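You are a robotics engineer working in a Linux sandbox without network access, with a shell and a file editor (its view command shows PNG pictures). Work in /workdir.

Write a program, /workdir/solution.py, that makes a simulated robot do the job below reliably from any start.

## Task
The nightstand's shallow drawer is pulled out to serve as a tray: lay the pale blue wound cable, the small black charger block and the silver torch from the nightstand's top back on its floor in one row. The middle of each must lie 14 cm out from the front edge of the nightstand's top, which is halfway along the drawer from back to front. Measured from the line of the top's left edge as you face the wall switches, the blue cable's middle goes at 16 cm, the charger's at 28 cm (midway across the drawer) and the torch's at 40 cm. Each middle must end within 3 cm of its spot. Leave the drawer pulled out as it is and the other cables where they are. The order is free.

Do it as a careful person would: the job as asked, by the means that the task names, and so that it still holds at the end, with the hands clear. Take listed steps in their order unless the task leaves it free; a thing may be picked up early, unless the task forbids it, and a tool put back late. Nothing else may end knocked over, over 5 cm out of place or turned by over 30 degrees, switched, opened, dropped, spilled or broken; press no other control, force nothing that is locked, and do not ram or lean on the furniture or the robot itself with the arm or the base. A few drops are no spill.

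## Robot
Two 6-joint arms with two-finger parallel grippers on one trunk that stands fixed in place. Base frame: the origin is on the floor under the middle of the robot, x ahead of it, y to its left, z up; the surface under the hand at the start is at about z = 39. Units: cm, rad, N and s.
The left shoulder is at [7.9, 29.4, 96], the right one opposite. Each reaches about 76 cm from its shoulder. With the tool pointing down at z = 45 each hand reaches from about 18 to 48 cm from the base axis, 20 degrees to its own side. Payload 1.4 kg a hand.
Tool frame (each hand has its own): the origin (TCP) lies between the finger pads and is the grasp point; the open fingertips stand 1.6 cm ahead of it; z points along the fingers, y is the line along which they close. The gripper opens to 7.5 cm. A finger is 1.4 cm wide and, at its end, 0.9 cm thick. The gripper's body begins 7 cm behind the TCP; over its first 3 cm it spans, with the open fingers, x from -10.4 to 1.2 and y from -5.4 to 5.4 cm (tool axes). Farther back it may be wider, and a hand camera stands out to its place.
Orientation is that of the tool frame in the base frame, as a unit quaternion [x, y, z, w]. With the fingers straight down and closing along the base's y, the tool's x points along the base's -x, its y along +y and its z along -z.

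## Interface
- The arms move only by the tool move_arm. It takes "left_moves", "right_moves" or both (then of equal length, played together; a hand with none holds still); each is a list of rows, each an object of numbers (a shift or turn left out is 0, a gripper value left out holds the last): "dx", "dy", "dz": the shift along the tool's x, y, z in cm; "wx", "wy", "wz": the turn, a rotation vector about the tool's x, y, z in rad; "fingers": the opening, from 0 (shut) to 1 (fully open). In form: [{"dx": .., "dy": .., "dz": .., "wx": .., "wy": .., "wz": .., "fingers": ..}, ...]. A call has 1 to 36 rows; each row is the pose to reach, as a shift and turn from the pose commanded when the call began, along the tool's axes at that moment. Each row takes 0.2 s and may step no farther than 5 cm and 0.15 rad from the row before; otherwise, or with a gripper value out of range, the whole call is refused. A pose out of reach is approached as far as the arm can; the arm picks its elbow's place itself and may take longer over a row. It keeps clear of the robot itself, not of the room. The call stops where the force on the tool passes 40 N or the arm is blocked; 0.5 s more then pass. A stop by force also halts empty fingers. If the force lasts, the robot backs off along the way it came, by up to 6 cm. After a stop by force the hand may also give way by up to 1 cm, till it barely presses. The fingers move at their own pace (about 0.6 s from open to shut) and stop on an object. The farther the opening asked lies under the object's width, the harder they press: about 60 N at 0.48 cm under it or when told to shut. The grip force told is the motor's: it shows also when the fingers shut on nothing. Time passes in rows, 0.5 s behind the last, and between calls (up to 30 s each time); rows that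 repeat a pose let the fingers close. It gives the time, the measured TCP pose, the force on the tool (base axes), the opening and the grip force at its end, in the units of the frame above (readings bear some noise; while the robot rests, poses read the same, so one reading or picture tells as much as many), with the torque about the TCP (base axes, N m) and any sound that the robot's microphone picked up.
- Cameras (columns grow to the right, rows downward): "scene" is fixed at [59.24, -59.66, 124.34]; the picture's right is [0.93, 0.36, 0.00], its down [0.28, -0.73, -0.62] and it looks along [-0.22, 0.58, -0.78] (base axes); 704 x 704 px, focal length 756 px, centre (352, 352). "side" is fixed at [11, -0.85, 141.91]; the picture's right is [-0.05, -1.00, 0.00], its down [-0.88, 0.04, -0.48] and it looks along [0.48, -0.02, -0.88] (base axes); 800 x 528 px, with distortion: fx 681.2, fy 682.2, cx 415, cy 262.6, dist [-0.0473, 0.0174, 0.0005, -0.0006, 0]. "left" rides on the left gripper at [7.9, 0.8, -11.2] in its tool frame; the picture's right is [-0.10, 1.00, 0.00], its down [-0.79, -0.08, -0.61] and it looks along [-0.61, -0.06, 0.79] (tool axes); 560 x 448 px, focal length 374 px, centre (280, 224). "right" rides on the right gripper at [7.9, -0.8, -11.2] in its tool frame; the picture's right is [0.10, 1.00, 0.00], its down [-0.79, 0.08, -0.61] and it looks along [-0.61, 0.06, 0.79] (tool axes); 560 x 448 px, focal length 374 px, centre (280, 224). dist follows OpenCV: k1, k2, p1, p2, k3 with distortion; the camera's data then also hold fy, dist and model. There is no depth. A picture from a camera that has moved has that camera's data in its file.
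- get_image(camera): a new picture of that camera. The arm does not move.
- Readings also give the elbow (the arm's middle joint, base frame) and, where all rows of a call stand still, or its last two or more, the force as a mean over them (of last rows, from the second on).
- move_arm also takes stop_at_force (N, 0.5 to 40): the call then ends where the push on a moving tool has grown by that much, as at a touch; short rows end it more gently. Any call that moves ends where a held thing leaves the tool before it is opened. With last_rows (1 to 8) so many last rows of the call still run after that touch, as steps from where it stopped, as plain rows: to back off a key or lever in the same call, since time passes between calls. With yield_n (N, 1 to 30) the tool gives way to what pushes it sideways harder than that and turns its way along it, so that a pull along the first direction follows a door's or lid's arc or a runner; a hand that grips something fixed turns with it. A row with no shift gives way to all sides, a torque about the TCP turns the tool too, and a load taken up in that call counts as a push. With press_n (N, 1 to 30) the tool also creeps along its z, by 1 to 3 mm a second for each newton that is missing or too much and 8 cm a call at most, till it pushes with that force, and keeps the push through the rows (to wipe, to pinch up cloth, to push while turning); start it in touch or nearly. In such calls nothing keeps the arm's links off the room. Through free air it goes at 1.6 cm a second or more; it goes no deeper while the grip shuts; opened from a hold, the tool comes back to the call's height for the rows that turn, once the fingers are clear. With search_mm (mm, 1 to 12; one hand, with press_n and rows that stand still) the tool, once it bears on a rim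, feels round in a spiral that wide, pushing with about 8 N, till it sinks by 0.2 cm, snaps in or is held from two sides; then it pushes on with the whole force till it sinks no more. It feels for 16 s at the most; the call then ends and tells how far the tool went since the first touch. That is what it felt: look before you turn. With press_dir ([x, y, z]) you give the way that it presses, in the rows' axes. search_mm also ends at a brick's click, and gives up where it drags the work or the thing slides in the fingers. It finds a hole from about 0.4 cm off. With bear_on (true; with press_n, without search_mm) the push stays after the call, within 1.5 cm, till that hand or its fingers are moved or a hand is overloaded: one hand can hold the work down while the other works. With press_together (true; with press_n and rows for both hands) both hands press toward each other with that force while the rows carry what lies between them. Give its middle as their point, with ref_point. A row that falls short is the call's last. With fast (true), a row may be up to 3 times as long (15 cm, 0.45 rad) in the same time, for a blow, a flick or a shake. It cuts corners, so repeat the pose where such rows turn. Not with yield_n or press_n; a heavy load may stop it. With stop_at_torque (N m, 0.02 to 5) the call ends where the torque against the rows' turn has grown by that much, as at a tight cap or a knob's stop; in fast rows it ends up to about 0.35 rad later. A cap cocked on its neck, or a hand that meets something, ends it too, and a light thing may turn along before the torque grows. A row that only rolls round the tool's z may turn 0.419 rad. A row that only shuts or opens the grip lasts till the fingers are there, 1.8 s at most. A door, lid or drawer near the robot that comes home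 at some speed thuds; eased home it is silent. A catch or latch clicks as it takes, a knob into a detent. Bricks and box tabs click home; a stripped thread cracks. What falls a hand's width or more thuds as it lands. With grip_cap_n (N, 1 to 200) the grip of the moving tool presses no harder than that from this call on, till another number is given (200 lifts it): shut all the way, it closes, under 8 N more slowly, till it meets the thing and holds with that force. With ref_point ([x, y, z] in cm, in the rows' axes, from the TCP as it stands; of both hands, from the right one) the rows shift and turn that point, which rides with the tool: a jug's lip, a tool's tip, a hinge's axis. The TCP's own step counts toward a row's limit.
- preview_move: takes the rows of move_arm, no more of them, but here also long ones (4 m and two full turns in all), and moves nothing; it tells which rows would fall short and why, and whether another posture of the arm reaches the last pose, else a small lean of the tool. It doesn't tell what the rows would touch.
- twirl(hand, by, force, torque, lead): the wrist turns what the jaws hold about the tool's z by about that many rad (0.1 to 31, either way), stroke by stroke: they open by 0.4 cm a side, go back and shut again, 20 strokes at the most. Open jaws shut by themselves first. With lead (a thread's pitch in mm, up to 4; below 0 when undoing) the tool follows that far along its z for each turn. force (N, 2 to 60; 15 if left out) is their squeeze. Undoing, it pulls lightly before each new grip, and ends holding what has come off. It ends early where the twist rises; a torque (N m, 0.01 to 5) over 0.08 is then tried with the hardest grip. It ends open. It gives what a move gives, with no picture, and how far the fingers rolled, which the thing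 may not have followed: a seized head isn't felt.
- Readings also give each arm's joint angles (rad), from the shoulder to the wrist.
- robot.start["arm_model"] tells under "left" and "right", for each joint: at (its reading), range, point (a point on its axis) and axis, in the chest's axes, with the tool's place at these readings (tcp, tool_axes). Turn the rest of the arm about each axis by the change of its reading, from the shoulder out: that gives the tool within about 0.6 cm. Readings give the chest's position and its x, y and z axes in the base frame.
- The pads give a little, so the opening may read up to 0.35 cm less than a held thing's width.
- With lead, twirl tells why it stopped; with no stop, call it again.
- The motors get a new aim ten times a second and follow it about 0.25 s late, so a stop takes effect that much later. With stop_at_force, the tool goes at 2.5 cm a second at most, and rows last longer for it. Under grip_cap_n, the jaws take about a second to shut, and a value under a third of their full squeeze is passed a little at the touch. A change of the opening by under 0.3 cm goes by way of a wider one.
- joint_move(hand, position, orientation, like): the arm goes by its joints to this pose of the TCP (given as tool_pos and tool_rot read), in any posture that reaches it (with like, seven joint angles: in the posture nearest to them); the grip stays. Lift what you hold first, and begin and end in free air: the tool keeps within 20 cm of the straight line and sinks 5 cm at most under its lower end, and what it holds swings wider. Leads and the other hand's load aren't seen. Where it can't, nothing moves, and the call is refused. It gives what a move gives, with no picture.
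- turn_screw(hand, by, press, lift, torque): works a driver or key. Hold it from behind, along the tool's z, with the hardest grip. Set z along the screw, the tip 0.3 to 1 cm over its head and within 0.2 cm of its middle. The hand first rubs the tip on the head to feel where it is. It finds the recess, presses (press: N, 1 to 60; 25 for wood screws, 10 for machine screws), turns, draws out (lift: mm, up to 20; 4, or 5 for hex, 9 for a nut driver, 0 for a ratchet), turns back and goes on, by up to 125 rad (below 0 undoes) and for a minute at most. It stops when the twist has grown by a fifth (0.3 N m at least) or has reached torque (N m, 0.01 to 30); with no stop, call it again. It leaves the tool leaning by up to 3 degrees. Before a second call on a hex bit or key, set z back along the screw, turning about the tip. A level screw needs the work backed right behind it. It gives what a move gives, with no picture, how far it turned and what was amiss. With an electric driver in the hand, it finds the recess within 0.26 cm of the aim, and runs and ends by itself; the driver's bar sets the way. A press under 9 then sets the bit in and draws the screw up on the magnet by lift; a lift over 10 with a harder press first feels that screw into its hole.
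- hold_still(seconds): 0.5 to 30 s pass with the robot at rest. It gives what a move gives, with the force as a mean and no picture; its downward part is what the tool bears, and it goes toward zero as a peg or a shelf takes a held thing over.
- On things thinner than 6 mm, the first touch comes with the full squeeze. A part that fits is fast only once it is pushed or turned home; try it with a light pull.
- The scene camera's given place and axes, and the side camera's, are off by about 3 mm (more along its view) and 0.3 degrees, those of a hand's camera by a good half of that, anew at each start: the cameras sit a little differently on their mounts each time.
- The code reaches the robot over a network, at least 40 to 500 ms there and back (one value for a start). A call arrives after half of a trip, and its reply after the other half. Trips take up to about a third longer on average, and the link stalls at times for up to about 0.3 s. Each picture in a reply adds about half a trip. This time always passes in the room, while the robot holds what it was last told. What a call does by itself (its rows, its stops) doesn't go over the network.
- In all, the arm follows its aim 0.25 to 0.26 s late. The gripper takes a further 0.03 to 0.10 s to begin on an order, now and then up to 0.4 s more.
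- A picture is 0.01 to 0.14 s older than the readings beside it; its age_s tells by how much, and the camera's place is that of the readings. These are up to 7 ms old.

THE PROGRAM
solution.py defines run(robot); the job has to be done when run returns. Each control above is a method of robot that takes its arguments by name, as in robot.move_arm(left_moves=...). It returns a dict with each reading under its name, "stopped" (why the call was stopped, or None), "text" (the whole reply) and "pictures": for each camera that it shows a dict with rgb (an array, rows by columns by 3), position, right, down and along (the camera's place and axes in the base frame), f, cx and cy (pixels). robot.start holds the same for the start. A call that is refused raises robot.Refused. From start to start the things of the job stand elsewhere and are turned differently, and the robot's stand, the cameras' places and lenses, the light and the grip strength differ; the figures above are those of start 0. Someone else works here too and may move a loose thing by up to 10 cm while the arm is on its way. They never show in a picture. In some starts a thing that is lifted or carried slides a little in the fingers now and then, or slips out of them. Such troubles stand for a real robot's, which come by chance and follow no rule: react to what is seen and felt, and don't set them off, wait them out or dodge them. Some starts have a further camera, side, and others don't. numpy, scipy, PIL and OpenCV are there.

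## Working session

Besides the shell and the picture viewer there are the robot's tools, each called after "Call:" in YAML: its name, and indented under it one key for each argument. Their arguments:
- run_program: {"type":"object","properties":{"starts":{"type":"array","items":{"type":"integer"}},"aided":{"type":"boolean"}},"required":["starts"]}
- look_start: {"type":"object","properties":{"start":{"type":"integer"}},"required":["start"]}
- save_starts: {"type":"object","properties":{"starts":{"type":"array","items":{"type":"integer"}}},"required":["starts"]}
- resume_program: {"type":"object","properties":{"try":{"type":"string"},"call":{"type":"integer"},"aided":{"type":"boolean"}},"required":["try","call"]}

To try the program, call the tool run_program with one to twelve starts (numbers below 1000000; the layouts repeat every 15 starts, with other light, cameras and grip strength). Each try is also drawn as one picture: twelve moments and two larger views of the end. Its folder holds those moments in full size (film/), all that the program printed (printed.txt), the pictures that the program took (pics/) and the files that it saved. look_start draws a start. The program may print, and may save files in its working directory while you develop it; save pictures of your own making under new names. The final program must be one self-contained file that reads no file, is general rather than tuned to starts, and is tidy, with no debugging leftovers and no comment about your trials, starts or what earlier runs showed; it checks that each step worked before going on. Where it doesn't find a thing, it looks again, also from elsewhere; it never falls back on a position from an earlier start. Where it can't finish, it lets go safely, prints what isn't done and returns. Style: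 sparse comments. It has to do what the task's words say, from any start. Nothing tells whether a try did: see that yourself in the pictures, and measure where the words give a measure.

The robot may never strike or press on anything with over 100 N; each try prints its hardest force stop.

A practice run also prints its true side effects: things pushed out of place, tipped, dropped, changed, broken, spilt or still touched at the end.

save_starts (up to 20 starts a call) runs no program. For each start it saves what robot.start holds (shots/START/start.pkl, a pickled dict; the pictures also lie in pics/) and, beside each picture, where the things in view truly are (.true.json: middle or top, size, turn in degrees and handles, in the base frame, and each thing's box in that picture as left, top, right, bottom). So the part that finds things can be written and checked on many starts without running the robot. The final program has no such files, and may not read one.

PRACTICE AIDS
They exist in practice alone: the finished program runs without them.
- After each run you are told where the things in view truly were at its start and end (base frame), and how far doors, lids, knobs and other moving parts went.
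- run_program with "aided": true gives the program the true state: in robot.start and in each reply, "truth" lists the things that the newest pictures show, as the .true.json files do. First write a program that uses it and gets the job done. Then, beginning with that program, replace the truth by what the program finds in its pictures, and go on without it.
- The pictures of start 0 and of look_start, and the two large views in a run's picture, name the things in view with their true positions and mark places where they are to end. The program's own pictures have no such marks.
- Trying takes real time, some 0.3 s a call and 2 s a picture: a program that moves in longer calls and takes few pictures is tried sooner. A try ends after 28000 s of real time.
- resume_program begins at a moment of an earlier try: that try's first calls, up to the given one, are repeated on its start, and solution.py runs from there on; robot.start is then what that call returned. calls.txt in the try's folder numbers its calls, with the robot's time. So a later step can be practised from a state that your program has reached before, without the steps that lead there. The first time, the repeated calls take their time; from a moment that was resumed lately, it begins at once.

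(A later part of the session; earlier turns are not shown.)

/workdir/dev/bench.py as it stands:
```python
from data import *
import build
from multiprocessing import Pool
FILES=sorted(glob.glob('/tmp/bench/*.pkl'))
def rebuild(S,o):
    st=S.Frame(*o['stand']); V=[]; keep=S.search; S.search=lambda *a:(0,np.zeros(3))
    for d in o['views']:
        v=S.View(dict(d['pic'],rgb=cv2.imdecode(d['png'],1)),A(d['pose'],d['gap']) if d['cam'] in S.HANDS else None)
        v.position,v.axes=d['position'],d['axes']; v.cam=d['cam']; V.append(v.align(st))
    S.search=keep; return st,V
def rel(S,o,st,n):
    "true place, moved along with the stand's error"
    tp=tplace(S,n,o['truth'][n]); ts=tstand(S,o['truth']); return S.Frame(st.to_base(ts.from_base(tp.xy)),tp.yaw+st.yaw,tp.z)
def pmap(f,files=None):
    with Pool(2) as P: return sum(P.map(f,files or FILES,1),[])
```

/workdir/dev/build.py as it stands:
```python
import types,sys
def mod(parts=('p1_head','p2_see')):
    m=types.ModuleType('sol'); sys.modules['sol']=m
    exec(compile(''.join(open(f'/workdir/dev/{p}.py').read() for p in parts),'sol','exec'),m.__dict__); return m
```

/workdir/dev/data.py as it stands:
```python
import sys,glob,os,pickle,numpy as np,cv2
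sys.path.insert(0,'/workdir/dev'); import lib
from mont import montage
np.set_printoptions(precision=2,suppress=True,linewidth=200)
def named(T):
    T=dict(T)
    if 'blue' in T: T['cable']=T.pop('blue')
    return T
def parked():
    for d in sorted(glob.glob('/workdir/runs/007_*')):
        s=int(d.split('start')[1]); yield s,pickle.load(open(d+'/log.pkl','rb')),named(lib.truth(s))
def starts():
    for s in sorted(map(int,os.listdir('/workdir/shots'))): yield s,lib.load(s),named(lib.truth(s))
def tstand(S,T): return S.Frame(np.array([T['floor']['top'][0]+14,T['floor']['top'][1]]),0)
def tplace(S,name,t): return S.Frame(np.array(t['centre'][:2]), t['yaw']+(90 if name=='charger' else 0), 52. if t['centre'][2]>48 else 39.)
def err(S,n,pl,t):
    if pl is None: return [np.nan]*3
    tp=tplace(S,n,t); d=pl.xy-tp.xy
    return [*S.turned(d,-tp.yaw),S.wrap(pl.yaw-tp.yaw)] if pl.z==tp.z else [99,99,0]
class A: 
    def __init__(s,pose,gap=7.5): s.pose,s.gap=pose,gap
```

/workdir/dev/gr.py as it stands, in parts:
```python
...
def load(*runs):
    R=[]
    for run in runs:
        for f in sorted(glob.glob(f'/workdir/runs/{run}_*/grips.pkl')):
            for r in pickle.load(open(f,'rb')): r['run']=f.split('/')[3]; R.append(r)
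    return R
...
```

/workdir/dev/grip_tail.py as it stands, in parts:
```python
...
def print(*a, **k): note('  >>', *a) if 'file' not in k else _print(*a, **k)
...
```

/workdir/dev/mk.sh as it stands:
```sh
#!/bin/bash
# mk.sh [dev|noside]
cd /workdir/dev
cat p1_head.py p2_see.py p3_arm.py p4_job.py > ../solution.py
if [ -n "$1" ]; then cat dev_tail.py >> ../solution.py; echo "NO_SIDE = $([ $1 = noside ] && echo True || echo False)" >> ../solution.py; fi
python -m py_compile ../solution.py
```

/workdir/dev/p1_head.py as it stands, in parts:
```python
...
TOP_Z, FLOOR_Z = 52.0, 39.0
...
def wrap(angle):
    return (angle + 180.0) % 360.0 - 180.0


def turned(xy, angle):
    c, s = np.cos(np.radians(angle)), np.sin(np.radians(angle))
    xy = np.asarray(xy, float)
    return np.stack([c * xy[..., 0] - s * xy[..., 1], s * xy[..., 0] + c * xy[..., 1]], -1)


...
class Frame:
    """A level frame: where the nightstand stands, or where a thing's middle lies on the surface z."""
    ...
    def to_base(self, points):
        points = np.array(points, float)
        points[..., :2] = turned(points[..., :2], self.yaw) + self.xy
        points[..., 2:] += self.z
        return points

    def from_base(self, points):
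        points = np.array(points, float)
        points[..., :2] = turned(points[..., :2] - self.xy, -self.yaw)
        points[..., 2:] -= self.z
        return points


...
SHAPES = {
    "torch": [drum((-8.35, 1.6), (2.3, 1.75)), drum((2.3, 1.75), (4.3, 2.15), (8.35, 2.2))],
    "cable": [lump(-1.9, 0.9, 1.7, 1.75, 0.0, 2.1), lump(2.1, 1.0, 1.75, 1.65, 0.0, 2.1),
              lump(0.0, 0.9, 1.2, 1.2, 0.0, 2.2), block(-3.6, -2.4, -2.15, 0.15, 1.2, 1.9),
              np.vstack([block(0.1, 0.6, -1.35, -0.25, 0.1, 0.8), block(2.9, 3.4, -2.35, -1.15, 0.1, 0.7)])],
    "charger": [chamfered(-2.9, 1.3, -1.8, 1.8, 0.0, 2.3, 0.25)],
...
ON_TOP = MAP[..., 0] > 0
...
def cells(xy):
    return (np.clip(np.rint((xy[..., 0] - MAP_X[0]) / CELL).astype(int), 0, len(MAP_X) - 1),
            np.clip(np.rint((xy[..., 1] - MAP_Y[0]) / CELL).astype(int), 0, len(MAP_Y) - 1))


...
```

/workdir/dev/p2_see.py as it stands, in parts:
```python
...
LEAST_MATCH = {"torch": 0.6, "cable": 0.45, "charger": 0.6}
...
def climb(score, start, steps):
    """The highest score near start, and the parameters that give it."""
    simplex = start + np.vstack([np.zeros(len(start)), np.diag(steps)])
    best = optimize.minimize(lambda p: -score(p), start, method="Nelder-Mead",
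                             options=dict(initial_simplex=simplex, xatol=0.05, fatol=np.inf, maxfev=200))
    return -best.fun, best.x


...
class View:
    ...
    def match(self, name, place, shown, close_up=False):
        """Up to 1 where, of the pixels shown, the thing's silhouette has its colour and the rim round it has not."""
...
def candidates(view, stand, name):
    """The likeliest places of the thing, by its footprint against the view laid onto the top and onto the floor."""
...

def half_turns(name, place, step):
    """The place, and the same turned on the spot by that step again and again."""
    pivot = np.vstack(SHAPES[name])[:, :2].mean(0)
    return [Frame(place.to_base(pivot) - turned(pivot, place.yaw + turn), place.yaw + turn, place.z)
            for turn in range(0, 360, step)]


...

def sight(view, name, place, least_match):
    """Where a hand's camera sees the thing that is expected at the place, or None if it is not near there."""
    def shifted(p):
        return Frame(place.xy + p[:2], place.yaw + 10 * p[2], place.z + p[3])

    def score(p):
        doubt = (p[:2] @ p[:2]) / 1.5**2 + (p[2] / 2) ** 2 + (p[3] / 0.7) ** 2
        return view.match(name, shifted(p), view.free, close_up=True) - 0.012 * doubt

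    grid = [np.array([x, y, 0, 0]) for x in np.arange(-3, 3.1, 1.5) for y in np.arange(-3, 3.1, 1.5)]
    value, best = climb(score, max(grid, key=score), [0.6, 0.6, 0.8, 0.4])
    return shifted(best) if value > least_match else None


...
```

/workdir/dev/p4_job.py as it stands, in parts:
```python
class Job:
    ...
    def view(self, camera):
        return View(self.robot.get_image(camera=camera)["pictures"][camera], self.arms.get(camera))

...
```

```bash
cd /workdir/dev; python - <<'E'
import build,numpy as np
S=build.mod()
for n in S.SHAPES:
    p=np.vstack(S.SHAPES[n])[:,:2]; print(n,p.mean(0),(p.min(0)+p.max(0))/2)
E
sed -i 's/ways=S.half_turns(.torch.,p,180)\[/ways=[p,S.Frame(p.xy,p.yaw+180,p.z)][/' t_ht.py; grep -n ways= t_ht.py; timeout 570 python t_ht.py; python t_ht2.py | cut -c1-200 | head -150
```

```text
torch [ 1.78000000e+00 -6.66133815e-17] [0. 0.]
cable [0.0877193 0.4877193] [0.125      0.10962163]
charger [-0.8  0. ] [-0.8  0. ]
11:        ways=[p,S.Frame(p.xy,p.yaw+180,p.z)][::-1 if flipped else 1]
361
lost [('066_start135006', 2)]
(1, False, 39.0) 1 now flipped 0
     sum 0 [0.07] med 0.07
     sq 0 [0.09] med 0.09
     cube 0 [0.09] med 0.09
     free 0 [0.07] med 0.07
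     freesq 0 [0.09] med 0.09
(1, False, 52.0) 4 now flipped 0
     sum 0 [0.21 0.21 0.21 0.22] med 0.21
     sq 0 [0.33 0.33 0.33 0.33] med 0.33
     cube 0 [0.38 0.39 0.39 0.39] med 0.39
     free 0 [0.21 0.21 0.21 0.22] med 0.21
     freesq 0 [0.33 0.33 0.33 0.33] med 0.33
(2, True, 39.0) 61 now flipped 1
     sum 0 [0.02 0.02 0.03 0.03 0.03 0.03] med 0.07
     sq 0 [0.03 0.03 0.04 0.04 0.04 0.04] med 0.09
     cube 0 [0.03 0.03 0.03 0.04 0.04 0.04] med 0.1
     free 0 [0.02 0.02 0.03 0.03 0.03 0.03] med 0.07
     freesq 0 [0.03 0.03 0.04 0.04 0.04 0.04] med 0.09
(2, True, 52.0) 121 now flipped 1
     sum 0 [0.09 0.09 0.09 0.1  0.12 0.14] med 0.43
     sq 0 [0.13 0.14 0.14 0.15 0.15 0.16] med 0.66
     cube 0 [0.15 0.15 0.16 0.16 0.18 0.18] med 0.77
     free 0 [0.14 0.16 0.17 0.18 0.18 0.22] med 0.44
     freesq 0 [0.16 0.21 0.22 0.23 0.23 0.25] med 0.67
(5, False, 39.0) 112 now flipped 1
     sum 0 [0.07 0.07 0.08 0.08 0.23 0.35] med 0.59
     sq 0 [0.11 0.11 0.12 0.12 0.37 0.51] med 0.86
     cube 0 [0.12 0.13 0.13 0.13 0.42 0.56] med 0.95
     free 0 [0.07 0.07 0.08 0.08 0.23 0.35] med 0.59
     freesq 0 [0.11 0.11 0.12 0.12 0.37 0.51] med 0.86
(5, False, 52.0) 16 now flipped 1
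     sum 0 [0.16 0.21 0.33 0.38 0.58 0.68] med 0.75
     sq 0 [0.35 0.4  0.48 0.55 0.91 1.02] med 1.08
     cube 0 [0.45 0.49 0.55 0.6  1.08 1.13] med 1.22
     free 0 [0.13 0.16 0.27 0.38 0.58 0.68] med 0.75
     freesq 0 [0.34 0.37 0.43 0.56 0.91 1.03] med 1.07
(6, True, 39.0) 35 now flipped 1
     sum 0 [0.08 0.08 0.09 0.09 0.24 0.37] med 0.77
     sq 0 [0.11 0.11 0.13 0.13 0.39 0.55] med 1.1
     cube 0 [0.13 0.13 0.15 0.15 0.44 0.62] med 1.21
     free 0 [0.08 0.08 0.09 0.09 0.24 0.37] med 0.77
     freesq 0 [0.11 0.11 0.13 0.13 0.39 0.55] med 1.1
(7, False, 52.0) 10 now flipped 1
     sum 0 [0.24 0.26 0.46 0.47 0.49 0.5 ] med 0.49
     sq 0 [0.34 0.42 0.65 0.75 0.76 0.76] med 0.76
     cube 0 [0.33 0.45 0.68 0.85 0.88 0.88] med 0.88
     free 0 [0.3  0.3  0.35 0.45 0.47 0.47] med 0.47
     freesq 0 [0.4  0.48 0.65 0.69 0.71 0.72] med 0.71
046_start61214 3 True 52.0 [  7.83 -26.7 ] ['scene', 'side'] 
 [[0.4  0.78]
 [0.4  0.79]] 
 [[0.46 0.86]
 [0.46 0.68]]
047_start61203 1 True 39.0 [-12.97 -10.63] ['scene', 'side'] 
 [[0.73 0.81]
 [0.63 0.63]] 
 [[0.73 0.81]
 [0.63 0.63]]
047_start61204 3 True 39.0 [-10.44 -16.09] ['scene', 'side', 'left', 'left', 'right', 'right'] 
 [[0.62 0.68 0.8  0.5  0.81 0.33]
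 [0.64 0.67 0.61 0.52 0.69 0.36]] 
 [[0.6  0.68 0.8  0.5  0.81 0.33]
 [0.64 0.68 0.61 0.52 0.69 0.36]]
047_start61204 3 True 39.0 [-10.51 -15.89] ['scene', 'left', 'left', 'right', 'right'] 
 [[0.62 0.79 0.49 0.81 0.33]
 [0.65 0.61 0.51 0.68 0.35]] 
 [[0.61 0.79 0.49 0.81 0.33]
 [0.65 0.61 0.51 0.68 0.35]]
066_start135006 0 True 52.0 [ 15.99 -24.89] ['scene', 'left', 'left', 'right', 'right'] 
 [[0.89 0.22 0.87 0.   0.42]
 [0.61 0.23 0.83 0.   0.44]] 
 [[0.89 0.19 0.58 0.   0.4 ]
 [0.61 0.31 0.59 0.   0.42]]
067_start90006 0 True 52.0 [ 14.94 -24.85] ['scene', 'left', 'left', 'left', 'right', 'right', 'right'] 
 [[0.53 0.25 0.9  0.28 0.75 0.51 0.  ]
 [0.53 0.25 0.88 0.32 0.5  0.55 0.  ]] 
 [[0.62 0.32 0.61 0.26 0.75 0.49 0.  ]
 [0.49 0.36 0.6  0.28 0.5  0.5  0.  ]]
```

```bash
cd /workdir/dev; mkdir -p old/v6a; cp p?_*.py old/v6a/; cat sub.py; python - <<'E'
from sub import sub
s=open('p2_see.py').read()
old=s[s.index('def half_turns'):s.index('def sight(')]
new='''def ways_round(name, place):
    """The place, and the same turned on the spot in the ways that leave its outline much alike."""
    corners = np.vstack(SHAPES[name])[:, :2]
    pivot = (corners.min(0) + corners.max(0)) / 2
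    return [Frame(place.to_base(pivot) - turned(pivot, place.yaw + turn), place.yaw + turn, place.z)
            for turn in range(0, 360, 90 if name == "charger" else 180)]


def own_match(view, name, place):
    """The best match close by the place, which an error in the view's alignment does not spoil."""
    # At the top's edge, only the flank that stands out past the wood tells head from tail.
    shown = view.free if place.z == TOP_Z else view.shows[FLOOR_Z]

    def score(p):
        near = Frame(place.xy + p[:2], place.yaw + 10 * p[2], place.z)
        return view.match(name, near, shown) - p**2 @ (0.02, 0.02, 0.05)

    return climb(score, np.zeros(3), [0.5, 0.5, 0.4])[0]


def find_thing(views, stand, name, least_match, others, likely_yaw):
    """Where the thing lies, or None if no view shows it well enough. Others is a map of what else is in the drawer."""
    def matches(place):
        return [view.match(name, place, view.shows[place.z]) for view in views]

    def evidence(place):
        return np.sort(matches(place)) - 0.15 * others[cells(stand.from_base(place.xy))]

    def fitted(start):
        _, p = climb(lambda p: sum(matches(Frame(p[:2], 10 * p[2], start.z))),
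                     np.r_[start.xy, start.yaw / 10], [0.6, 0.6, 1.0])
        return Frame(p[:2], wrap(10 * p[2]), start.z)

    def merit(place):
        expected = likely_yaw is not None and abs(wrap(place.yaw - likely_yaw)) < 45
        return np.mean([own_match(view, name, place) ** 2 for view in views]) + 0.04 * expected

    guesses = [guess for view in views for guess in candidates(view, stand, name)]
    fits = [fitted(start) for guess in guesses for start in ways_round(name, guess)]
    if not fits:
        return None
    best = max(fits, key=lambda place: evidence(place)[-2:].sum())
    best = max((place for place in fits if place.z == best.z and np.linalg.norm(place.xy - best.xy) < 3),
               key=lambda place: sum(matches(place)))
    best = max(map(fitted, ways_round(name, best)), key=merit)
    return best if evidence(best)[-1] > least_match else None


'''
open('p2_see.py','w').write(s.replace(old,new))
E
cat > t_all.py <<'E'
from bench import *
import types,time
def modfrom(d):
    m=types.ModuleType('sol'); sys.modules['sol']=m
    exec(compile(''.join(open(f'{d}/{p}.py').read() for p in ('p1_head','p2_see')),'sol','exec'),m.__dict__); return m
MODS={'old':modfrom('old/v6a'),'new':modfrom('.')}
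if len(sys.argv)>2: MODS={k:MODS[k] for k in sys.argv[2:]}
def one(f):
    R=[]
    for o in pickle.load(open(f,'rb')):
        for tag,S in MODS.items():
            st,V=rebuild(S,o)
            for n in ('torch','cable','charger'):
                if n not in o['truth']: continue
                t=time.process_time(); p=S.find_thing(V,st,n,S.LEAST_MATCH[n]-0.1*(len(V)>2),np.zeros(S.ON_TOP.shape,bool),None); tp=rel(S,o,st,n)
                R.append(dict(tag=tag,run=o['run'],k=o['k'],n=n,nv=len(V),side='side' in [v.cam for v in V],z=tp.z,t=time.process_time()-t,e=None if p is None else (np.linalg.norm(p.xy-tp.xy)+99*(p.z!=tp.z),S.wrap(p.yaw-tp.yaw))))
    return R
if __name__=='__main__':
    R=pmap(one); pickle.dump(R,open(sys.argv[1],'wb')); print(len(R))
E
(timeout 7000 python t_all.py /tmp/all.pkl > /tmp/all.out 2>&1 &) ; sleep 570; cat /tmp/all.out
```

```text
def sub(f, a, b):
    s=open(f).read(); assert s.count(a)==1, (f, a, s.count(a)); open(f,'w').write(s.replace(a,b))
```

```bash
cd /workdir/dev; cat > t_all2.py <<'E'
import pickle,sys,numpy as np
np.set_printoptions(precision=2,suppress=True,linewidth=200)
R=sum((pickle.load(open(f,'rb')) for f in sys.argv[1:]),[])
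key=lambda r:(r['n'],r['nv']>2,r['side'],r['z'])
for g in sorted({key(r) for r in R}):
    for tag in sorted({r['tag'] for r in R},reverse=True):
        G=[r for r in R if key(r)==g and r['tag']==tag]; E=np.array([r['e'] for r in G if r['e']]).reshape(-1,2)
        ok=E[:,0]<4
        print(g,tag,len(G),'none',len(G)-len(E),'wrong',(~ok).sum(),'flip',(np.abs(E[ok,1])>45).sum(),'e50/90/max',np.percentile(E[ok,0],[50,90,100]) if ok.any() else '', 't',round(np.mean([r['t'] for r in G]),1))
D={}
for r in R: D.setdefault((r['run'],r['k'],r['n'],r['nv']),{})[r['tag']]=r['e']
bad=lambda e:e is None or e[0]>2 or abs(e[1])>45
for k,v in D.items():
    if len(v)>1 and bad(v['new'])and not bad(v['old']): print('worse',k,np.array(v['old']),v['new'] and np.array(v['new']))
E
for i in $(seq 57); do [ -s /tmp/all.out ] && break; sleep 10; done; cat /tmp/all.out
```

```text
(no output)
```

```bash
cd /workdir/dev; for i in $(seq 57); do [ -s /tmp/all.out ] && break; sleep 10; done; cat /tmp/all.out; [ -s /tmp/all.out ] && python t_all2.py /tmp/all.pkl
```

```text
(no output)
```

```bash
cd /workdir/dev; for i in $(seq 57); do [ -s /tmp/all.out ] && break; sleep 10; done; cat /tmp/all.out; [ -s /tmp/all.out ] && python t_all2.py /tmp/all.pkl; ps aux | grep t_all | head
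```

```text
agent     9357  0.0  0.0   7696  3228 ?        S    21:41   0:00 timeout 7000 python t_all.py /tmp/all.pkl
agent     9716  0.0  0.0   4320  2676 ?        S    22:20   0:00 grep t_all
```

```bash
cd /workdir/dev; for i in $(seq 57); do [ -s /tmp/all.out ] && break; sleep 10; done; cat /tmp/all.out; [ -s /tmp/all.out ] && python t_all2.py /tmp/all.pkl
```

```text
3162
('cable', False, False, 52.0) old 6 none 0 wrong 0 flip 2 e50/90/max [0.38 1.58 1.65] t 0.2
('cable', False, False, 52.0) new 6 none 0 wrong 0 flip 0 e50/90/max [0.28 0.54 0.58] t 0.3
('cable', False, True, 39.0) old 35 none 4 wrong 0 flip 5 e50/90/max [0.32 1.1  1.29] t 0.5
('cable', False, True, 39.0) new 35 none 5 wrong 0 flip 4 e50/90/max [0.33 1.14 1.29] t 0.7
('cable', False, True, 52.0) old 312 none 0 wrong 0 flip 0 e50/90/max [0.19 0.32 0.45] t 0.5
('cable', False, True, 52.0) new 312 none 0 wrong 0 flip 0 e50/90/max [0.19 0.32 0.45] t 0.7
('cable', True, False, 39.0) old 53 none 0 wrong 0 flip 6 e50/90/max [0.39 1.56 1.83] t 1.7
('cable', True, False, 39.0) new 53 none 0 wrong 0 flip 3 e50/90/max [0.47 1.55 1.81] t 2.2
('cable', True, False, 52.0) old 86 none 0 wrong 0 flip 0 e50/90/max [0.34 0.6  0.84] t 2.4
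('cable', True, False, 52.0) new 86 none 0 wrong 0 flip 0 e50/90/max [0.34 0.6  0.79] t 2.9
('cable', True, True, 39.0) old 27 none 0 wrong 0 flip 5 e50/90/max [0.42 1.46 1.53] t 2.5
('cable', True, True, 39.0) new 27 none 0 wrong 0 flip 3 e50/90/max [0.97 1.45 1.53] t 3.2
('cable', True, True, 52.0) old 8 none 0 wrong 0 flip 0 e50/90/max [0.23 0.36 0.49] t 3.1
('cable', True, True, 52.0) new 8 none 0 wrong 0 flip 0 e50/90/max [0.23 0.36 0.49] t 3.6
('charger', False, False, 52.0) old 6 none 0 wrong 0 flip 0 e50/90/max [0.39 0.45 0.46] t 0.3
('charger', False, False, 52.0) new 6 none 0 wrong 0 flip 0 e50/90/max [0.41 0.45 0.46] t 0.4
('charger', False, True, 39.0) old 27 none 1 wrong 0 flip 5 e50/90/max [0.32 1.4  1.59] t 0.9
('charger', False, True, 39.0) new 27 none 1 wrong 0 flip 4 e50/90/max [0.3  1.39 1.44] t 1.2
('charger', False, True, 52.0) old 320 none 0 wrong 0 flip 0 e50/90/max [0.22 0.35 0.5 ] t 0.8
('charger', False, True, 52.0) new 320 none 0 wrong 0 flip 1 e50/90/max [0.23 0.35 1.32] t 1.1
('charger', True, False, 39.0) old 51 none 2 wrong 1 flip 1 e50/90/max [0.31 0.71 1.07] t 3.4
('charger', True, False, 39.0) new 51 none 2 wrong 1 flip 1 e50/90/max [0.3  0.67 1.08] t 3.8
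('charger', True, False, 52.0) old 88 none 0 wrong 0 flip 1 e50/90/max [0.34 0.66 1.11] t 4.5
('charger', True, False, 52.0) new 88 none 0 wrong 0 flip 0 e50/90/max [0.33 0.65 0.84] t 5.2
('charger', True, True, 39.0) old 24 none 1 wrong 1 flip 2 e50/90/max [0.31 0.62 0.74] t 5.6
('charger', True, True, 39.0) new 24 none 1 wrong 1 flip 2 e50/90/max [0.31 0.64 1.83] t 6.3
('charger', True, True, 52.0) old 11 none 0 wrong 0 flip 0 e50/90/max [0.36 0.42 0.47] t 5.3
('charger', True, True, 52.0) new 11 none 0 wrong 0 flip 0 e50/90/max [0.36 0.42 0.47] t 6.1
('torch', False, False, 39.0) old 2 none 0 wrong 0 flip 0 e50/90/max [0.54 0.65 0.68] t 0.2
('torch', False, False, 39.0) new 2 none 0 wrong 0 flip 0 e50/90/max [0.54 0.65 0.68] t 0.2
('torch', False, False, 52.0) old 4 none 0 wrong 0 flip 0 e50/90/max [0.48 0.78 0.9 ] t 0.3
('torch', False, False, 52.0) new 4 none 0 wrong 0 flip 0 e50/90/max [0.6  0.82 0.92] t 0.3
('torch', False, True, 39.0) old 226 none 2 wrong 0 flip 0 e50/90/max [0.2  0.37 1.38] t 0.6
('torch', False, True, 39.0) new 226 none 0 wrong 0 flip 0 e50/90/max [0.19 0.41 1.46] t 0.7
('torch', False, True, 52.0) old 121 none 0 wrong 0 flip 1 e50/90/max [0.2  0.35 0.64] t 0.6
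('torch', False, True, 52.0) new 121 none 0 wrong 0 flip 0 e50/90/max [0.19 0.36 0.67] t 0.7
('torch', True, False, 39.0) old 112 none 0 wrong 0 flip 1 e50/90/max [0.33 0.8  1.75] t 3.0
('torch', True, False, 39.0) new 112 none 0 wrong 0 flip 0 e50/90/max [0.33 0.83 1.75] t 2.9
('torch', True, False, 52.0) old 27 none 0 wrong 1 flip 2 e50/90/max [0.36 0.9  1.28] t 3.9
('torch', True, False, 52.0) new 27 none 0 wrong 1 flip 0 e50/90/max [0.35 0.96 1.36] t 4.1
('torch', True, True, 39.0) old 35 none 0 wrong 0 flip 1 e50/90/max [0.23 0.39 0.44] t 4.1
('torch', True, True, 39.0) new 35 none 0 wrong 0 flip 0 e50/90/max [0.23 0.38 0.44] t 4.0
worse ('015_start21', 0, 'charger', 2) [ 0.35 11.11] [   1.32 -169.14]
```

```bash
cd /workdir/dev; cat > t_way.py <<'E'
from bench import *
S=build.mod()
def one(f):
    R=[]
    for o in pickle.load(open(f,'rb')):
        st,V=rebuild(S,o)
        for n in ('torch','cable','charger'):
            if n not in o['truth']: continue
            tp=rel(S,o,st,n); ms=lambda p:np.array([v.match(n,p,v.shows[p.z]) for v in V])
            def fitted(s):
                _,q=S.climb(lambda q: ms(S.Frame(q[:2],10*q[2],s.z)).sum(),np.r_[s.xy,s.yaw/10],[.6,.6,1.]); return S.Frame(q[:2],10*q[2],s.z)
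            W=[fitted(s) for s in S.ways_round(n,fitted(tp))]
            R.append(dict(run=o['run'],k=o['k'],n=n,z=tp.z,cams=[v.cam for v in V],dy=[S.wrap(w.yaw-tp.yaw) for w in W],joint=np.array([ms(w) for w in W]),
                 free=np.array([[v.match(n,w,v.free) for v in V] for w in W]),own=np.array([[S.own_match(v,n,w) for v in V] for w in W])))
    return R
if __name__=='__main__':
    R=pmap(one); pickle.dump(R,open('/tmp/way.pkl','wb')); print(len(R))
E
timeout 578 python t_way.py
```

```text
1581
```

```bash
cd /workdir/dev; cat > t_way2.py <<'E'
import pickle,numpy as np
np.set_printoptions(precision=3,suppress=True,linewidth=200)
R=pickle.load(open('/tmp/way.pkl','rb'))
K={'joint':lambda r:((r['joint']+r['free'])/2 if r['z']==52 else r['joint']).mean(1),'own2':lambda r:(r['own']**2).mean(1),'own':lambda r:r['own'].mean(1),
 'both':lambda r:(r['own']**2+(r['free'] if r['z']==52 else r['joint'])**2).mean(1)/2}
key=lambda r:(r['n'],len(r['cams'])>2,r['z'])
for g in sorted({key(r) for r in R}):
    G=[r for r in R if key(r)==g and abs(r['dy'][0])<45]; print(g,len(G))
    for k,f in K.items():
        c=np.array([f(r)[0]-f(r)[1:].max() for r in G]); print('    ',k.ljust(6),(c<0).sum(),np.sort(c)[:7],'med',round(np.median(c),3))
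for r in R:
    if r['run']=='015_start21' and r['n']=='charger' and r['k']==0: print(r)
E
python t_way2.py
```

```text
('cable', False, 39.0) 35
     joint  4 [-0.024 -0.022 -0.009 -0.001  0.     0.     0.   ] med 0.077
     own2   4 [-0.03  -0.021 -0.    -0.     0.     0.     0.   ] med 0.066
     own    3 [-0.03  -0.024 -0.003  0.     0.     0.     0.001] med 0.076
     both   4 [-0.026 -0.02  -0.001 -0.     0.     0.     0.   ] med 0.064
('cable', False, 52.0) 318
     joint  0 [0.003 0.005 0.007 0.01  0.013 0.019 0.037] med 0.16
     own2   0 [0.016 0.017 0.024 0.026 0.03  0.036 0.101] med 0.21
     own    0 [0.011 0.012 0.017 0.019 0.021 0.026 0.078] med 0.165
     both   0 [0.017 0.018 0.026 0.028 0.03  0.038 0.081] med 0.21
('cable', True, 39.0) 80
     joint  10 [-0.022 -0.014 -0.009 -0.007 -0.006 -0.004 -0.003] med 0.05
     own2   2 [-0.004 -0.001  0.001  0.001  0.004  0.006  0.006] med 0.085
     own    0 [0.002 0.003 0.005 0.005 0.006 0.007 0.007] med 0.068
     both   5 [-0.013 -0.007 -0.006 -0.003 -0.001  0.001  0.001] med 0.075
('cable', True, 52.0) 94
     joint  0 [0.027 0.03  0.039 0.043 0.043 0.046 0.047] med 0.089
     own2   0 [0.094 0.095 0.095 0.098 0.1   0.1   0.102] med 0.156
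     own    0 [0.065 0.069 0.069 0.07  0.07  0.072 0.074] med 0.119
     both   0 [0.07  0.074 0.075 0.076 0.079 0.08  0.08 ] med 0.131
('charger', False, 39.0) 27
     joint  5 [-0.031 -0.016 -0.009 -0.007 -0.     0.007  0.012] med 0.02
     own2   4 [-0.028 -0.019 -0.019 -0.     0.006  0.011  0.017] med 0.029
     own    4 [-0.018 -0.013 -0.012 -0.     0.005  0.008  0.015] med 0.019
     both   5 [-0.033 -0.025 -0.015 -0.004 -0.     0.015  0.017] med 0.029
('charger', False, 52.0) 326
     joint  0 [0.016 0.017 0.021 0.021 0.023 0.023 0.023] med 0.059
     own2   0 [0.025 0.034 0.036 0.037 0.04  0.04  0.041] med 0.108
     own    0 [0.01  0.015 0.016 0.017 0.018 0.021 0.022] med 0.065
     both   0 [0.032 0.039 0.039 0.041 0.041 0.042 0.042] med 0.102
('charger', True, 39.0) 75
     joint  7 [-0.056 -0.029 -0.012 -0.011 -0.008 -0.003 -0.001] med 0.022
     own2   8 [-0.06  -0.059 -0.046 -0.017 -0.015 -0.013 -0.012] med 0.05
     own    8 [-0.046 -0.039 -0.036 -0.018 -0.016 -0.012 -0.011] med 0.034
     both   8 [-0.035 -0.027 -0.015 -0.011 -0.011 -0.011 -0.009] med 0.044
('charger', True, 52.0) 99
     joint  0 [0.003 0.005 0.006 0.006 0.007 0.008 0.008] med 0.023
     own2   0 [0.003 0.003 0.01  0.012 0.018 0.018 0.021] med 0.043
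     own    1 [-0.     0.001  0.005  0.007  0.009  0.01   0.012] med 0.026
     both   0 [0.008 0.009 0.016 0.017 0.02  0.023 0.024] med 0.039
('torch', False, 39.0) 228
     joint  0 [0.012 0.015 0.03  0.036 0.041 0.042 0.043] med 0.13
     own2   0 [0.002 0.004 0.004 0.005 0.01  0.011 0.012] med 0.155
     own    0 [0.001 0.003 0.004 0.004 0.007 0.008 0.008] med 0.112
     both   0 [0.021 0.023 0.025 0.026 0.029 0.034 0.04 ] med 0.152
('torch', False, 52.0) 125
     joint  0 [0.021 0.022 0.027 0.037 0.038 0.041 0.057] med 0.198
     own2   0 [0.081 0.096 0.098 0.107 0.113 0.114 0.117] med 0.327
     own    0 [0.044 0.072 0.073 0.081 0.085 0.099 0.105] med 0.212
     both   0 [0.072 0.078 0.083 0.085 0.094 0.099 0.105] med 0.316
('torch', True, 39.0) 147
     joint  1 [-0.02   0.002  0.037  0.042  0.042  0.042  0.043] med 0.106
     own2   0 [0.015 0.016 0.016 0.016 0.019 0.02  0.02 ] med 0.166
     own    0 [0.01  0.011 0.011 0.011 0.013 0.014 0.014] med 0.114
     both   0 [0.032 0.032 0.034 0.034 0.035 0.036 0.037] med 0.156
('torch', True, 52.0) 27
     joint  3 [-0.041 -0.031 -0.024  0.01   0.012  0.014  0.042] med 0.079
     own2   0 [0.035 0.053 0.067 0.073 0.074 0.087 0.092] med 0.15
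     own    0 [0.025 0.027 0.03  0.042 0.049 0.054 0.062] med 0.106
     both   1 [-0.001  0.02   0.03   0.046  0.053  0.062  0.075] med 0.124
{'run': '015_start21', 'k': 0, 'n': 'charger', 'z': 52.0, 'cams': ['scene', 'side'], 'dy': [np.float64(-2.25461666921575), np.float64(97.09547020828086), np.float64(177.2884736487498), np.float64(-95.3707783395023)], 'joint': array([[0.814, 0.753],
       [0.673, 0.669],
       [0.775, 0.728],
       [0.727, 0.656]], dtype=float32), 'free': array([[0.814, 0.753],
       [0.673, 0.669],
       [0.775, 0.728],
       [0.727, 0.656]], dtype=float32), 'own': array([[0.845, 0.796],
       [0.72 , 0.67 ],
       [0.779, 0.769],
       [0.776, 0.674]])}
```

```bash
cd /workdir/dev; sed -i 's/for view in views\]) + 0.04 \* expected/for view in views]) + 0.06 * expected/' p2_see.py; cat > t_bun.py <<'E'
from bench import *
S=build.mod()
def one(f):
    R=[]
    for o in pickle.load(open(f,'rb')):
        if o['truth']['torch']['centre'][2]<48 or len(o['views'])<3: continue
        st,V=rebuild(S,o); n='torch'; tp=rel(S,o,st,n); ms=lambda p:np.array([v.match(n,p,v.shows[p.z]) for v in V])
        def fitted(s):
            _,q=S.climb(lambda q: ms(S.Frame(q[:2],10*q[2],s.z)).sum(),np.r_[s.xy,s.yaw/10],[.6,.6,1.]); return S.Frame(q[:2],10*q[2],s.z)
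        fits=[fitted(s) for v in V for g in S.candidates(v,st,n) for s in S.ways_round(n,g)]
        good=[np.sort(ms(p))[-2:] for p in fits if np.linalg.norm(p.xy-tp.xy)<3 and p.z==tp.z]; bad=[np.sort(ms(p))[-2:] for p in fits if np.linalg.norm(p.xy-tp.xy)>5]
        R.append((o['run'],o['k'],len(V),max(good,key=sum,default=None),max(bad,key=sum,default=None)))
    return R
if __name__=='__main__':
    for r in pmap(one): print(*r)
E
timeout 578 python t_bun.py
```

```text
019_start30 0 5 [0.88 0.88] [0.45 0.61]
019_start30 1 5 [0.84 0.87] [0.45 0.59]
019_start32 0 5 [0.8  0.89] [0.45 0.53]
019_start36 0 5 [0.75 0.88] [0.52 0.58]
053_start50015 0 5 [0.84 0.85] [0.45 0.56]
053_start50017 0 5 [0.84 0.86] [0.39 0.61]
053_start50020 0 5 [0.52 0.89] [0.51 0.54]
053_start50022 0 5 [0.83 0.87] [0.49 0.54]
053_start50022 1 5 [0.84 0.88] [0.45 0.62]
053_start50024 0 5 [0.82 0.86] [0.61 0.63]
066_start135000 0 5 [0.79 0.87] [0.45 0.56]
066_start135001 0 5 [0.83 0.87] [0.59 0.61]
066_start135002 0 5 [0.86 0.88] [0.38 0.53]
066_start135006 0 5 [0.54 0.79] [0.51 0.58]
066_start135006 2 5 [0.48 0.49] [0.49 0.59]
066_start135010 0 5 [0.51 0.9 ] [0.46 0.51]
066_start135014 0 5 [0.84 0.84] [0.58 0.61]
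067_start1008 0 7 [0.81 0.86] [0.58 0.66]
067_start135006 0 7 [0.65 0.87] [0.53 0.55]
067_start2012 0 7 [0.78 0.9 ] [0.55 0.58]
067_start2016 0 7 [0.49 0.85] [0.56 0.56]
067_start50020 0 7 [0.82 0.91] [0.57 0.59]
067_start61210 0 7 [0.69 0.81] [0.56 0.67]
067_start61211 0 7 [0.75 0.8 ] [0.52 0.61]
067_start731005 0 7 [0.64 0.68] [0.44 0.62]
067_start90003 0 7 [0.73 0.84] [0.53 0.55]
067_start90006 0 7 [0.53 0.89] [0.57 0.6 ]
```

```bash
cd /workdir/dev; ./mk.sh; awk 'length>120' ../solution.py; cp ../solution.py cand_v6.py; ./mk.sh noside; grep -n half_turns ../solution.py
```

```text
(no output)
```

Call:
run_program:
  starts: [135006,90006,2016,135010,61211,731005]
  aided: true

```text
start 135006: the program ran to its end; ended at 359 s after 193 calls; force stops 0; side effects: none; picture: runs/068_start135006/film.png
truly, at the start (base frame, cm): charger middle [56.7, 2.0, 53.1], turned -90.0 degrees; nightstand drawer top [38.0, -5.0, 39.0], turned -90.0 degrees; torch middle [67.4, -30.6, 54.2], turned 0.0 degrees; wound cable middle [58.7, 12.4, 52.9], turned 166.0 degrees; wound cable middle [60.4, -12.1, 53.4], turned -139.0 degrees; small plug middle [61.8, -4.7, 52.3], turned 123.0 degrees; wound cable middle [46.8, -22.9, 40.1], turned -90.0 degrees; nightstand drawer middle [40.0, -5.0, 41.9], slid to 30.0 (shut 0.0, open 30.0); wide plug middle [73.3, -18.2, 52.4], turned -171.0 degrees; telephone line middle [66.9, -52.9, 54.4]; nightstand drawer ring middle [20.8, -5.0, 43.5], turned to 0.0 degrees (shut 0.0, open 100.0)
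truly, at the end (base frame, cm): charger middle [37.5, -4.1, 40.1], turned -149.0 degrees; nightstand drawer top [38.1, -5.0, 39.0], turned -90.0 degrees; torch middle [37.6, -16.0, 41.2], turned -59.0 degrees; wound cable middle [37.1, 8.5, 39.9], turned -138.0 degrees; handset cord middle [12.2, -68.3, 55.9]
truly, parts that move: nightstand drawer slides from 0 (shut) to 300 (open) mm: 300 at the start, 299 to 300 on the way, 299 at the end; nightstand drawer ring turns from 0 (shut) to 100 (open) degrees: 0 at the start, 0 to 0 on the way, 0 at the end; night light switch turns from -4 (shut) to 4 (open) degrees: -4.5 at the start, -4.5 to -4.5 on the way, -4.5 at the end; window bed lamp switch turns from -4 (shut) to 4 (open) degrees: -4.5 at the start, -4.5 to -4.5 on the way, -4.5 at the end; wall bed lamp switch turns from -4 (shut) to 4 (open) degrees: -4.5 at the start, -4.5 to -4.5 on the way, -4.5 at the end; room light switch turns from -4 (shut) to 4 (open) degrees: 4.5 at the start, 4.5 to 4.5 on the way, 4.5 at the end; please clean switch turns from -4 (shut) to 4 (open) degrees: -4.5 at the start, -4.5 to -4.5 on the way, -4.5 at the end; do not disturb switch turns from -4 (shut) to 4 (open) degrees: -4.5 at the start, -4.5 to -4.5 on the way, -4.5 at the end
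Done: the torch lies 1.0 cm from its spot.
Done: the cable lies 1.6 cm from its spot.
Done: the charger lies 1.0 cm from its spot.

start 90006: the program ran to its end; ended at 560 s after 252 calls; force stops 0; side effects: none; picture: runs/068_start90006/film.png
truly, at the start (base frame, cm): charger middle [56.7, 2.0, 53.1], turned -90.0 degrees; nightstand drawer top [38.0, -5.0, 39.0], turned -90.0 degrees; torch middle [67.4, -30.6, 54.2], turned 0.0 degrees; wound cable middle [58.7, 12.4, 52.9], turned 166.0 degrees; wound cable middle [60.4, -12.1, 53.4], turned -139.0 degrees; small plug middle [61.8, -4.7, 52.3], turned 123.0 degrees; wound cable middle [46.8, -22.9, 40.1], turned -90.0 degrees; nightstand drawer middle [40.0, -5.0, 41.9], slid to 30.0 (shut 0.0, open 30.0); wide plug middle [73.3, -18.2, 52.4], turned -171.0 degrees
truly, at the end (base frame, cm): charger middle [38.1, -4.1, 40.1], turned -146.0 degrees; nightstand drawer top [38.0, -5.0, 39.0], turned -90.0 degrees; torch middle [38.0, -16.3, 41.2], turned 32.0 degrees; wound cable middle [37.8, 8.7, 39.9], turned -160.0 degrees; handset cord middle [12.2, -68.3, 55.9]; star key middle [32.3, -68.4, 58.5], slid to -0.0 (shut 0.0, open 0.2); zero key middle [32.3, -70.6, 58.5], slid to -0.0 (shut 0.0, open 0.2); hash key middle [32.3, -72.8, 58.5], slid to -0.0 (shut 0.0, open 0.2); handset middle [36.4, -62.7, 60.6], turned -90.0 degrees; seven key middle [34.7, -68.4, 58.5], slid to -0.0 (shut 0.0, open 0.2); eight key middle [34.7, -70.6, 58.5], slid to -0.0 (shut 0.0, open 0.2); nine key middle [34.7, -72.8, 58.5], slid to -0.0 (shut 0.0, open 0.2)
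truly, parts that move: nightstand drawer slides from 0 (shut) to 300 (open) mm: 300 at the start, 300 to 300 on the way, 300 at the end; star key slides from 0 (shut) to 2 (open) mm: -0 at the start, -0 to -0 on the way, -0 at the end; zero key slides from 0 (shut) to 2 (open) mm: -0 at the start, -0 to -0 on the way, -0 at the end; hash key slides from 0 (shut) to 2 (open) mm: -0 at the start, -0 to -0 on the way, -0 at the end; seven key slides from 0 (shut) to 2 (open) mm: -0 at the start, -0 to -0 on the way, -0 at the end; eight key slides from 0 (shut) to 2 (open) mm: -0 at the start, -0 to -0 on the way, -0 at the end; nine key slides from 0 (shut) to 2 (open) mm: -0 at the start, -0 to -0 on the way, -0 at the end; four key slides from 0 (shut) to 2 (open) mm: -0 at the start, -0 to -0 on the way, -0 at the end
Done: the torch lies 0.3 cm from its spot.
Done: the cable lies 1.4 cm from its spot.
Done: the charger lies 0.7 cm from its spot.

start 2016: the program ran to its end; ended at 741 s after 326 calls; force stops 0; side effects: none; picture: runs/068_start2016/film.png
truly, at the start (base frame, cm): charger middle [56.7, 2.0, 53.1], turned -90.0 degrees; nightstand drawer top [38.0, -4.9, 39.0], turned -90.0 degrees; torch middle [67.4, -30.6, 54.2], turned 0.0 degrees; wound cable middle [58.7, 12.4, 52.9], turned 166.0 degrees; wound cable middle [60.4, -12.1, 53.4], turned -139.0 degrees; small plug middle [61.8, -4.6, 52.3], turned 123.0 degrees; wound cable middle [46.8, -22.9, 40.1], turned -90.0 degrees; wide plug middle [73.3, -18.2, 52.4], turned -171.0 degrees; nightstand drawer middle [40.0, -4.9, 41.9], slid to 30.0 (shut 0.0, open 30.0); telephone line middle [66.9, -52.9, 54.4]; handset middle [36.4, -62.7, 60.6], turned -90.0 degrees
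truly, at the end (base frame, cm): charger middle [38.2, -4.3, 40.1], turned -149.0 degrees; nightstand drawer top [38.1, -4.9, 39.0], turned -90.0 degrees; torch middle [37.8, -16.6, 41.1], turned 27.0 degrees; wound cable middle [37.6, 8.7, 39.9], turned -151.0 degrees; handset cord middle [12.2, -68.3, 55.9]; hash key middle [32.3, -72.8, 58.5], slid to -0.0 (shut 0.0, open 0.2); handset middle [36.4, -62.7, 60.6], turned -90.0 degrees; nine key middle [34.7, -72.8, 58.5], slid to -0.0 (shut 0.0, open 0.2)
truly, parts that move: nightstand drawer slides from 0 (shut) to 300 (open) mm: 300 at the start, 299.2 to 300 on the way, 299.3 at the end; hash key slides from 0 (shut) to 2 (open) mm: -0 at the start, -0 to -0 on the way, -0 at the end; nine key slides from 0 (shut) to 2 (open) mm: -0 at the start, -0 to -0 on the way, -0 at the end; six key slides from 0 (shut) to 2 (open) mm: -0 at the start, -0 to -0 on the way, -0 at the end; three key slides from 0 (shut) to 2 (open) mm: -0 at the start, -0 to -0 on the way, -0 at the end; night light switch turns from -4 (shut) to 4 (open) degrees: -4.5 at the start, -4.5 to -4.5 on the way, -4.5 at the end; window bed lamp switch turns from -4 (shut) to 4 (open) degrees: -4.5 at the start, -4.5 to -4.5 on the way, -4.5 at the end; wall bed lamp switch turns from -4 (shut) to 4 (open) degrees: -4.5 at the start, -4.5 to -4.5 on the way, -4.5 at the end
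The torch does not lie as the survey showed.
The right arm was stopped: stopped in row 1 (right hand): the held thing left the tool; the commanded pose is now the measured one
Done: the torch lies 0.4 cm from its spot.
Done: the cable lies 1.7 cm from its spot.
Done: the charger lies 0.7 cm from its spot.

start 135010: the program ran to its end; ended at 945 s after 433 calls; force stops 2, the hardest at 46 N; side effects: none; picture: runs/068_start135010/film.png
truly, at the start (base frame, cm): charger middle [56.7, 7.0, 53.1], turned -90.0 degrees; nightstand drawer top [38.0, 0.0, 39.0], turned -90.0 degrees; torch middle [69.7, -26.1, 54.2], turned 0.0 degrees; wound cable middle [57.4, 19.6, 52.9], turned -10.0 degrees; wound cable middle [60.4, -7.1, 53.4], turned -139.0 degrees; small plug middle [61.8, 0.3, 52.3], turned 123.0 degrees; nightstand drawer middle [40.0, 0.0, 41.9], slid to 30.0 (shut 0.0, open 30.0); wound cable middle [46.8, -17.9, 40.1], turned -90.0 degrees; handset middle [36.4, -57.7, 60.6], turned -90.0 degrees
truly, at the end (base frame, cm): charger middle [33.3, 0.4, 40.1], turned -145.0 degrees; nightstand drawer top [38.0, 0.0, 39.0], turned -90.0 degrees; torch middle [32.1, -10.8, 41.2], turned 176.0 degrees; wound cable middle [33.0, 11.6, 39.9], turned 24.0 degrees; handset cord middle [12.2, -63.3, 55.9]; star key middle [32.3, -63.4, 58.5], slid to -0.0 (shut 0.0, open 0.2); zero key middle [32.3, -65.6, 58.5], slid to -0.0 (shut 0.0, open 0.2); hash key middle [32.3, -67.8, 58.5], slid to -0.0 (shut 0.0, open 0.2); seven key middle [34.7, -63.4, 58.5], slid to -0.0 (shut 0.0, open 0.2); eight key middle [34.7, -65.6, 58.5], slid to -0.0 (shut 0.0, open 0.2); nine key middle [34.7, -67.8, 58.5], slid to -0.0 (shut 0.0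, open 0.2); handset middle [36.4, -57.7, 60.6], turned -90.0 degrees; four key middle [37.1, -63.4, 58.5], slid to -0.0 (shut 0.0, open 0.2); five key middle [37.1, -65.6, 58.5], slid to -0.0 (shut 0.0, open 0.2)
truly, parts that move: nightstand drawer slides from 0 (shut) to 300 (open) mm: 300 at the start, 300 to 300 on the way, 300 at the end; star key slides from 0 (shut) to 2 (open) mm: -0 at the start, -0 to -0 on the way, -0 at the end; zero key slides from 0 (shut) to 2 (open) mm: -0 at the start, -0 to -0 on the way, -0 at the end; hash key slides from 0 (shut) to 2 (open) mm: -0 at the start, -0 to -0 on the way, -0 at the end; seven key slides from 0 (shut) to 2 (open) mm: -0 at the start, -0 to -0 on the way, -0 at the end; eight key slides from 0 (shut) to 2 (open) mm: -0 at the start, -0 to -0 on the way, -0 at the end; nine key slides from 0 (shut) to 2 (open) mm: -0 at the start, -0 to -0 on the way, -0 at the end; four key slides from 0 (shut) to 2 (open) mm: -0 at the start, -0 to -0 on the way, -0 at the end
The right arm was stopped: stopped in row 14 (right hand): the force on the tool passed its limit at 46 N (the readings are from after the stop); the commanded pose is now the measured one
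The way is blocked: the torch goes back.
The hand met something above the torch.
The left arm was stopped: stopped in row 2 (left hand): the force on the tool passed its limit at 40 N (the readings are from after the stop); the commanded pose is now the measured one
The way is blocked: the charger goes back.
Done: the torch lies 0.5 cm from its spot.
Done: the cable lies 1.0 cm from its spot.
Done: the charger lies 0.5 cm from its spot.

start 61211: the program ran to its end; ended at 673 s after 306 calls; force stops 0; side effects: none; picture: runs/068_start61211/film.png
truly, at the start (base frame, cm): charger middle [51.7, 2.0, 53.1], turned -90.0 degrees; nightstand drawer top [33.0, -5.0, 39.0], turned -90.0 degrees; torch middle [61.7, -29.4, 54.2], turned 0.0 degrees; wound cable middle [53.2, 10.8, 52.9], turned -121.0 degrees; wound cable middle [55.4, -12.1, 53.4], turned -139.0 degrees; small plug middle [56.8, -4.6, 52.3], turned 123.0 degrees; wound cable middle [41.8, -22.9, 40.1], turned -90.0 degrees; wide plug middle [68.3, -18.2, 52.4], turned -171.0 degrees; nightstand drawer middle [35.0, -5.0, 41.9], slid to 30.0 (shut 0.0, open 30.0); telephone line middle [61.9, -52.9, 54.4]; handset middle [31.4, -62.7, 60.6], turned -90.0 degrees
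truly, at the end (base frame, cm): charger middle [33.4, -4.7, 40.1], turned -160.0 degrees; nightstand drawer top [33.0, -5.0, 39.0], turned -90.0 degrees; torch middle [32.7, -17.0, 41.2], turned 32.0 degrees; wound cable middle [32.6, 7.7, 39.9], turned -88.0 degrees; handset cord middle [7.2, -68.3, 55.9]; star key middle [27.3, -68.4, 58.5], slid to -0.0 (shut 0.0, open 0.2); zero key middle [27.3, -70.6, 58.5], slid to -0.0 (shut 0.0, open 0.2); handset middle [31.4, -62.7, 60.6], turned -90.0 degrees; hash key middle [27.3, -72.8, 58.5], slid to -0.0 (shut 0.0, open 0.2); seven key middle [29.7, -68.4, 58.5], slid to -0.0 (shut 0.0, open 0.2); eight key middle [29.7, -70.6, 58.5], slid to -0.0 (shut 0.0, open 0.2); nine key middle [29.7, -72.8, 58.5], slid to -0.0 (shut 0.0, open 0.2); four key middle [32.1, -68.4, 58.5], slid to -0.0 (shut 0.0, open 0.2); five key middle [32.1, -70.6, 58.5], slid to -0.0 (shut 0.0, open 0.2); telephone middle [31.5, -67.5, 57.1], turned -90.0 degrees; six key middle [32.1, -72.8, 58.5], slid to -0.0 (shut 0.0, open 0.2)
truly, parts that move: nightstand drawer slides from 0 (shut) to 300 (open) mm: 300 at the start, 299.9 to 300 on the way, 300 at the end; star key slides from 0 (shut) to 2 (open) mm: -0 at the start, -0 to -0 on the way, -0 at the end; zero key slides from 0 (shut) to 2 (open) mm: -0 at the start, -0 to -0 on the way, -0 at the end; hash key slides from 0 (shut) to 2 (open) mm: -0 at the start, -0 to -0 on the way, -0 at the end; seven key slides from 0 (shut) to 2 (open) mm: -0 at the start, -0 to -0 on the way, -0 at the end; eight key slides from 0 (shut) to 2 (open) mm: -0 at the start, -0 to -0 on the way, -0 at the end; nine key slides from 0 (shut) to 2 (open) mm: -0 at the start, -0 to -0 on the way, -0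 at the end; four key slides from 0 (shut) to 2 (open) mm: -0 at the start, -0 to -0 on the way, -0 at the end
The right arm was stopped: stopped in row 4 (right hand): the held thing left the tool; the commanded pose is now the measured one
The fingers got no firm hold of the torch.
Done: the torch lies 0.3 cm from its spot.
Done: the cable lies 0.6 cm from its spot.
Done: the charger lies 0.7 cm from its spot.

start 731005: the program ran to its end; ended at 503 s after 266 calls; force stops 0; side effects: none; picture: runs/068_start731005/film.png
truly, at the start (base frame, cm): charger middle [56.7, 7.0, 53.1], turned -90.0 degrees; nightstand drawer top [38.0, 0.0, 39.0], turned -90.0 degrees; torch middle [69.7, -26.1, 54.2], turned 0.0 degrees; wound cable middle [57.4, 19.6, 52.9], turned -10.0 degrees; wound cable middle [60.4, -7.1, 53.4], turned -139.0 degrees; small plug middle [61.8, 0.3, 52.3], turned 123.0 degrees; nightstand drawer middle [40.0, 0.0, 41.9], slid to 30.0 (shut 0.0, open 30.0); wound cable middle [46.8, -17.9, 40.1], turned -90.0 degrees; wide plug middle [73.3, -13.2, 52.4], turned -171.0 degrees; nightstand drawer ring middle [20.8, 0.0, 43.5], turned to 0.0 degrees (shut 0.0, open 100.0)
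truly, at the end (base frame, cm): charger middle [38.0, 0.2, 40.1], turned -144.0 degrees; nightstand drawer top [38.0, 0.0, 39.0], turned -90.0 degrees; torch middle [38.2, -11.6, 41.2], turned 31.0 degrees; wound cable middle [39.2, 11.0, 39.9], turned 40.0 degrees; handset cord middle [12.2, -63.3, 55.9]; hash key middle [32.3, -67.8, 58.5], slid to -0.0 (shut 0.0, open 0.2); seven key middle [34.7, -63.4, 58.5], slid to -0.0 (shut 0.0, open 0.2); eight key middle [34.7, -65.6, 58.5], slid to -0.0 (shut 0.0, open 0.2); handset middle [36.4, -57.7, 60.6], turned -90.0 degrees; four key middle [37.1, -63.4, 58.5], slid to -0.0 (shut 0.0, open 0.2); five key middle [37.1, -65.6, 58.5], slid to -0.0 (shut 0.0, open 0.2)
truly, parts that move: nightstand drawer slides from 0 (shut) to 300 (open) mm: 300 at the start, 299.4 to 300 on the way, 299.7 at the end; nightstand drawer ring turns from 0 (shut) to 100 (open) degrees: 0 at the start, 0 to 0 on the way, 0 at the end; hash key slides from 0 (shut) to 2 (open) mm: -0 at the start, -0 to -0 on the way, -0 at the end; seven key slides from 0 (shut) to 2 (open) mm: -0 at the start, -0 to -0 on the way, -0 at the end; eight key slides from 0 (shut) to 2 (open) mm: -0 at the start, -0 to -0 on the way, -0 at the end; four key slides from 0 (shut) to 2 (open) mm: -0 at the start, -0 to -0 on the way, -0 at the end; five key slides from 0 (shut) to 2 (open) mm: -0 at the start, -0 to -0 on the way, -0 at the end; six key slides from 0 (shut) to 2 (open) mm: -0 at the start, -0 to -0 on the way, -0 at the end
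Done: the torch lies 0.4 cm from its spot.
Done: the cable lies 1.1 cm from its spot.
Done: the charger lies 0.4 cm from its spot.
```

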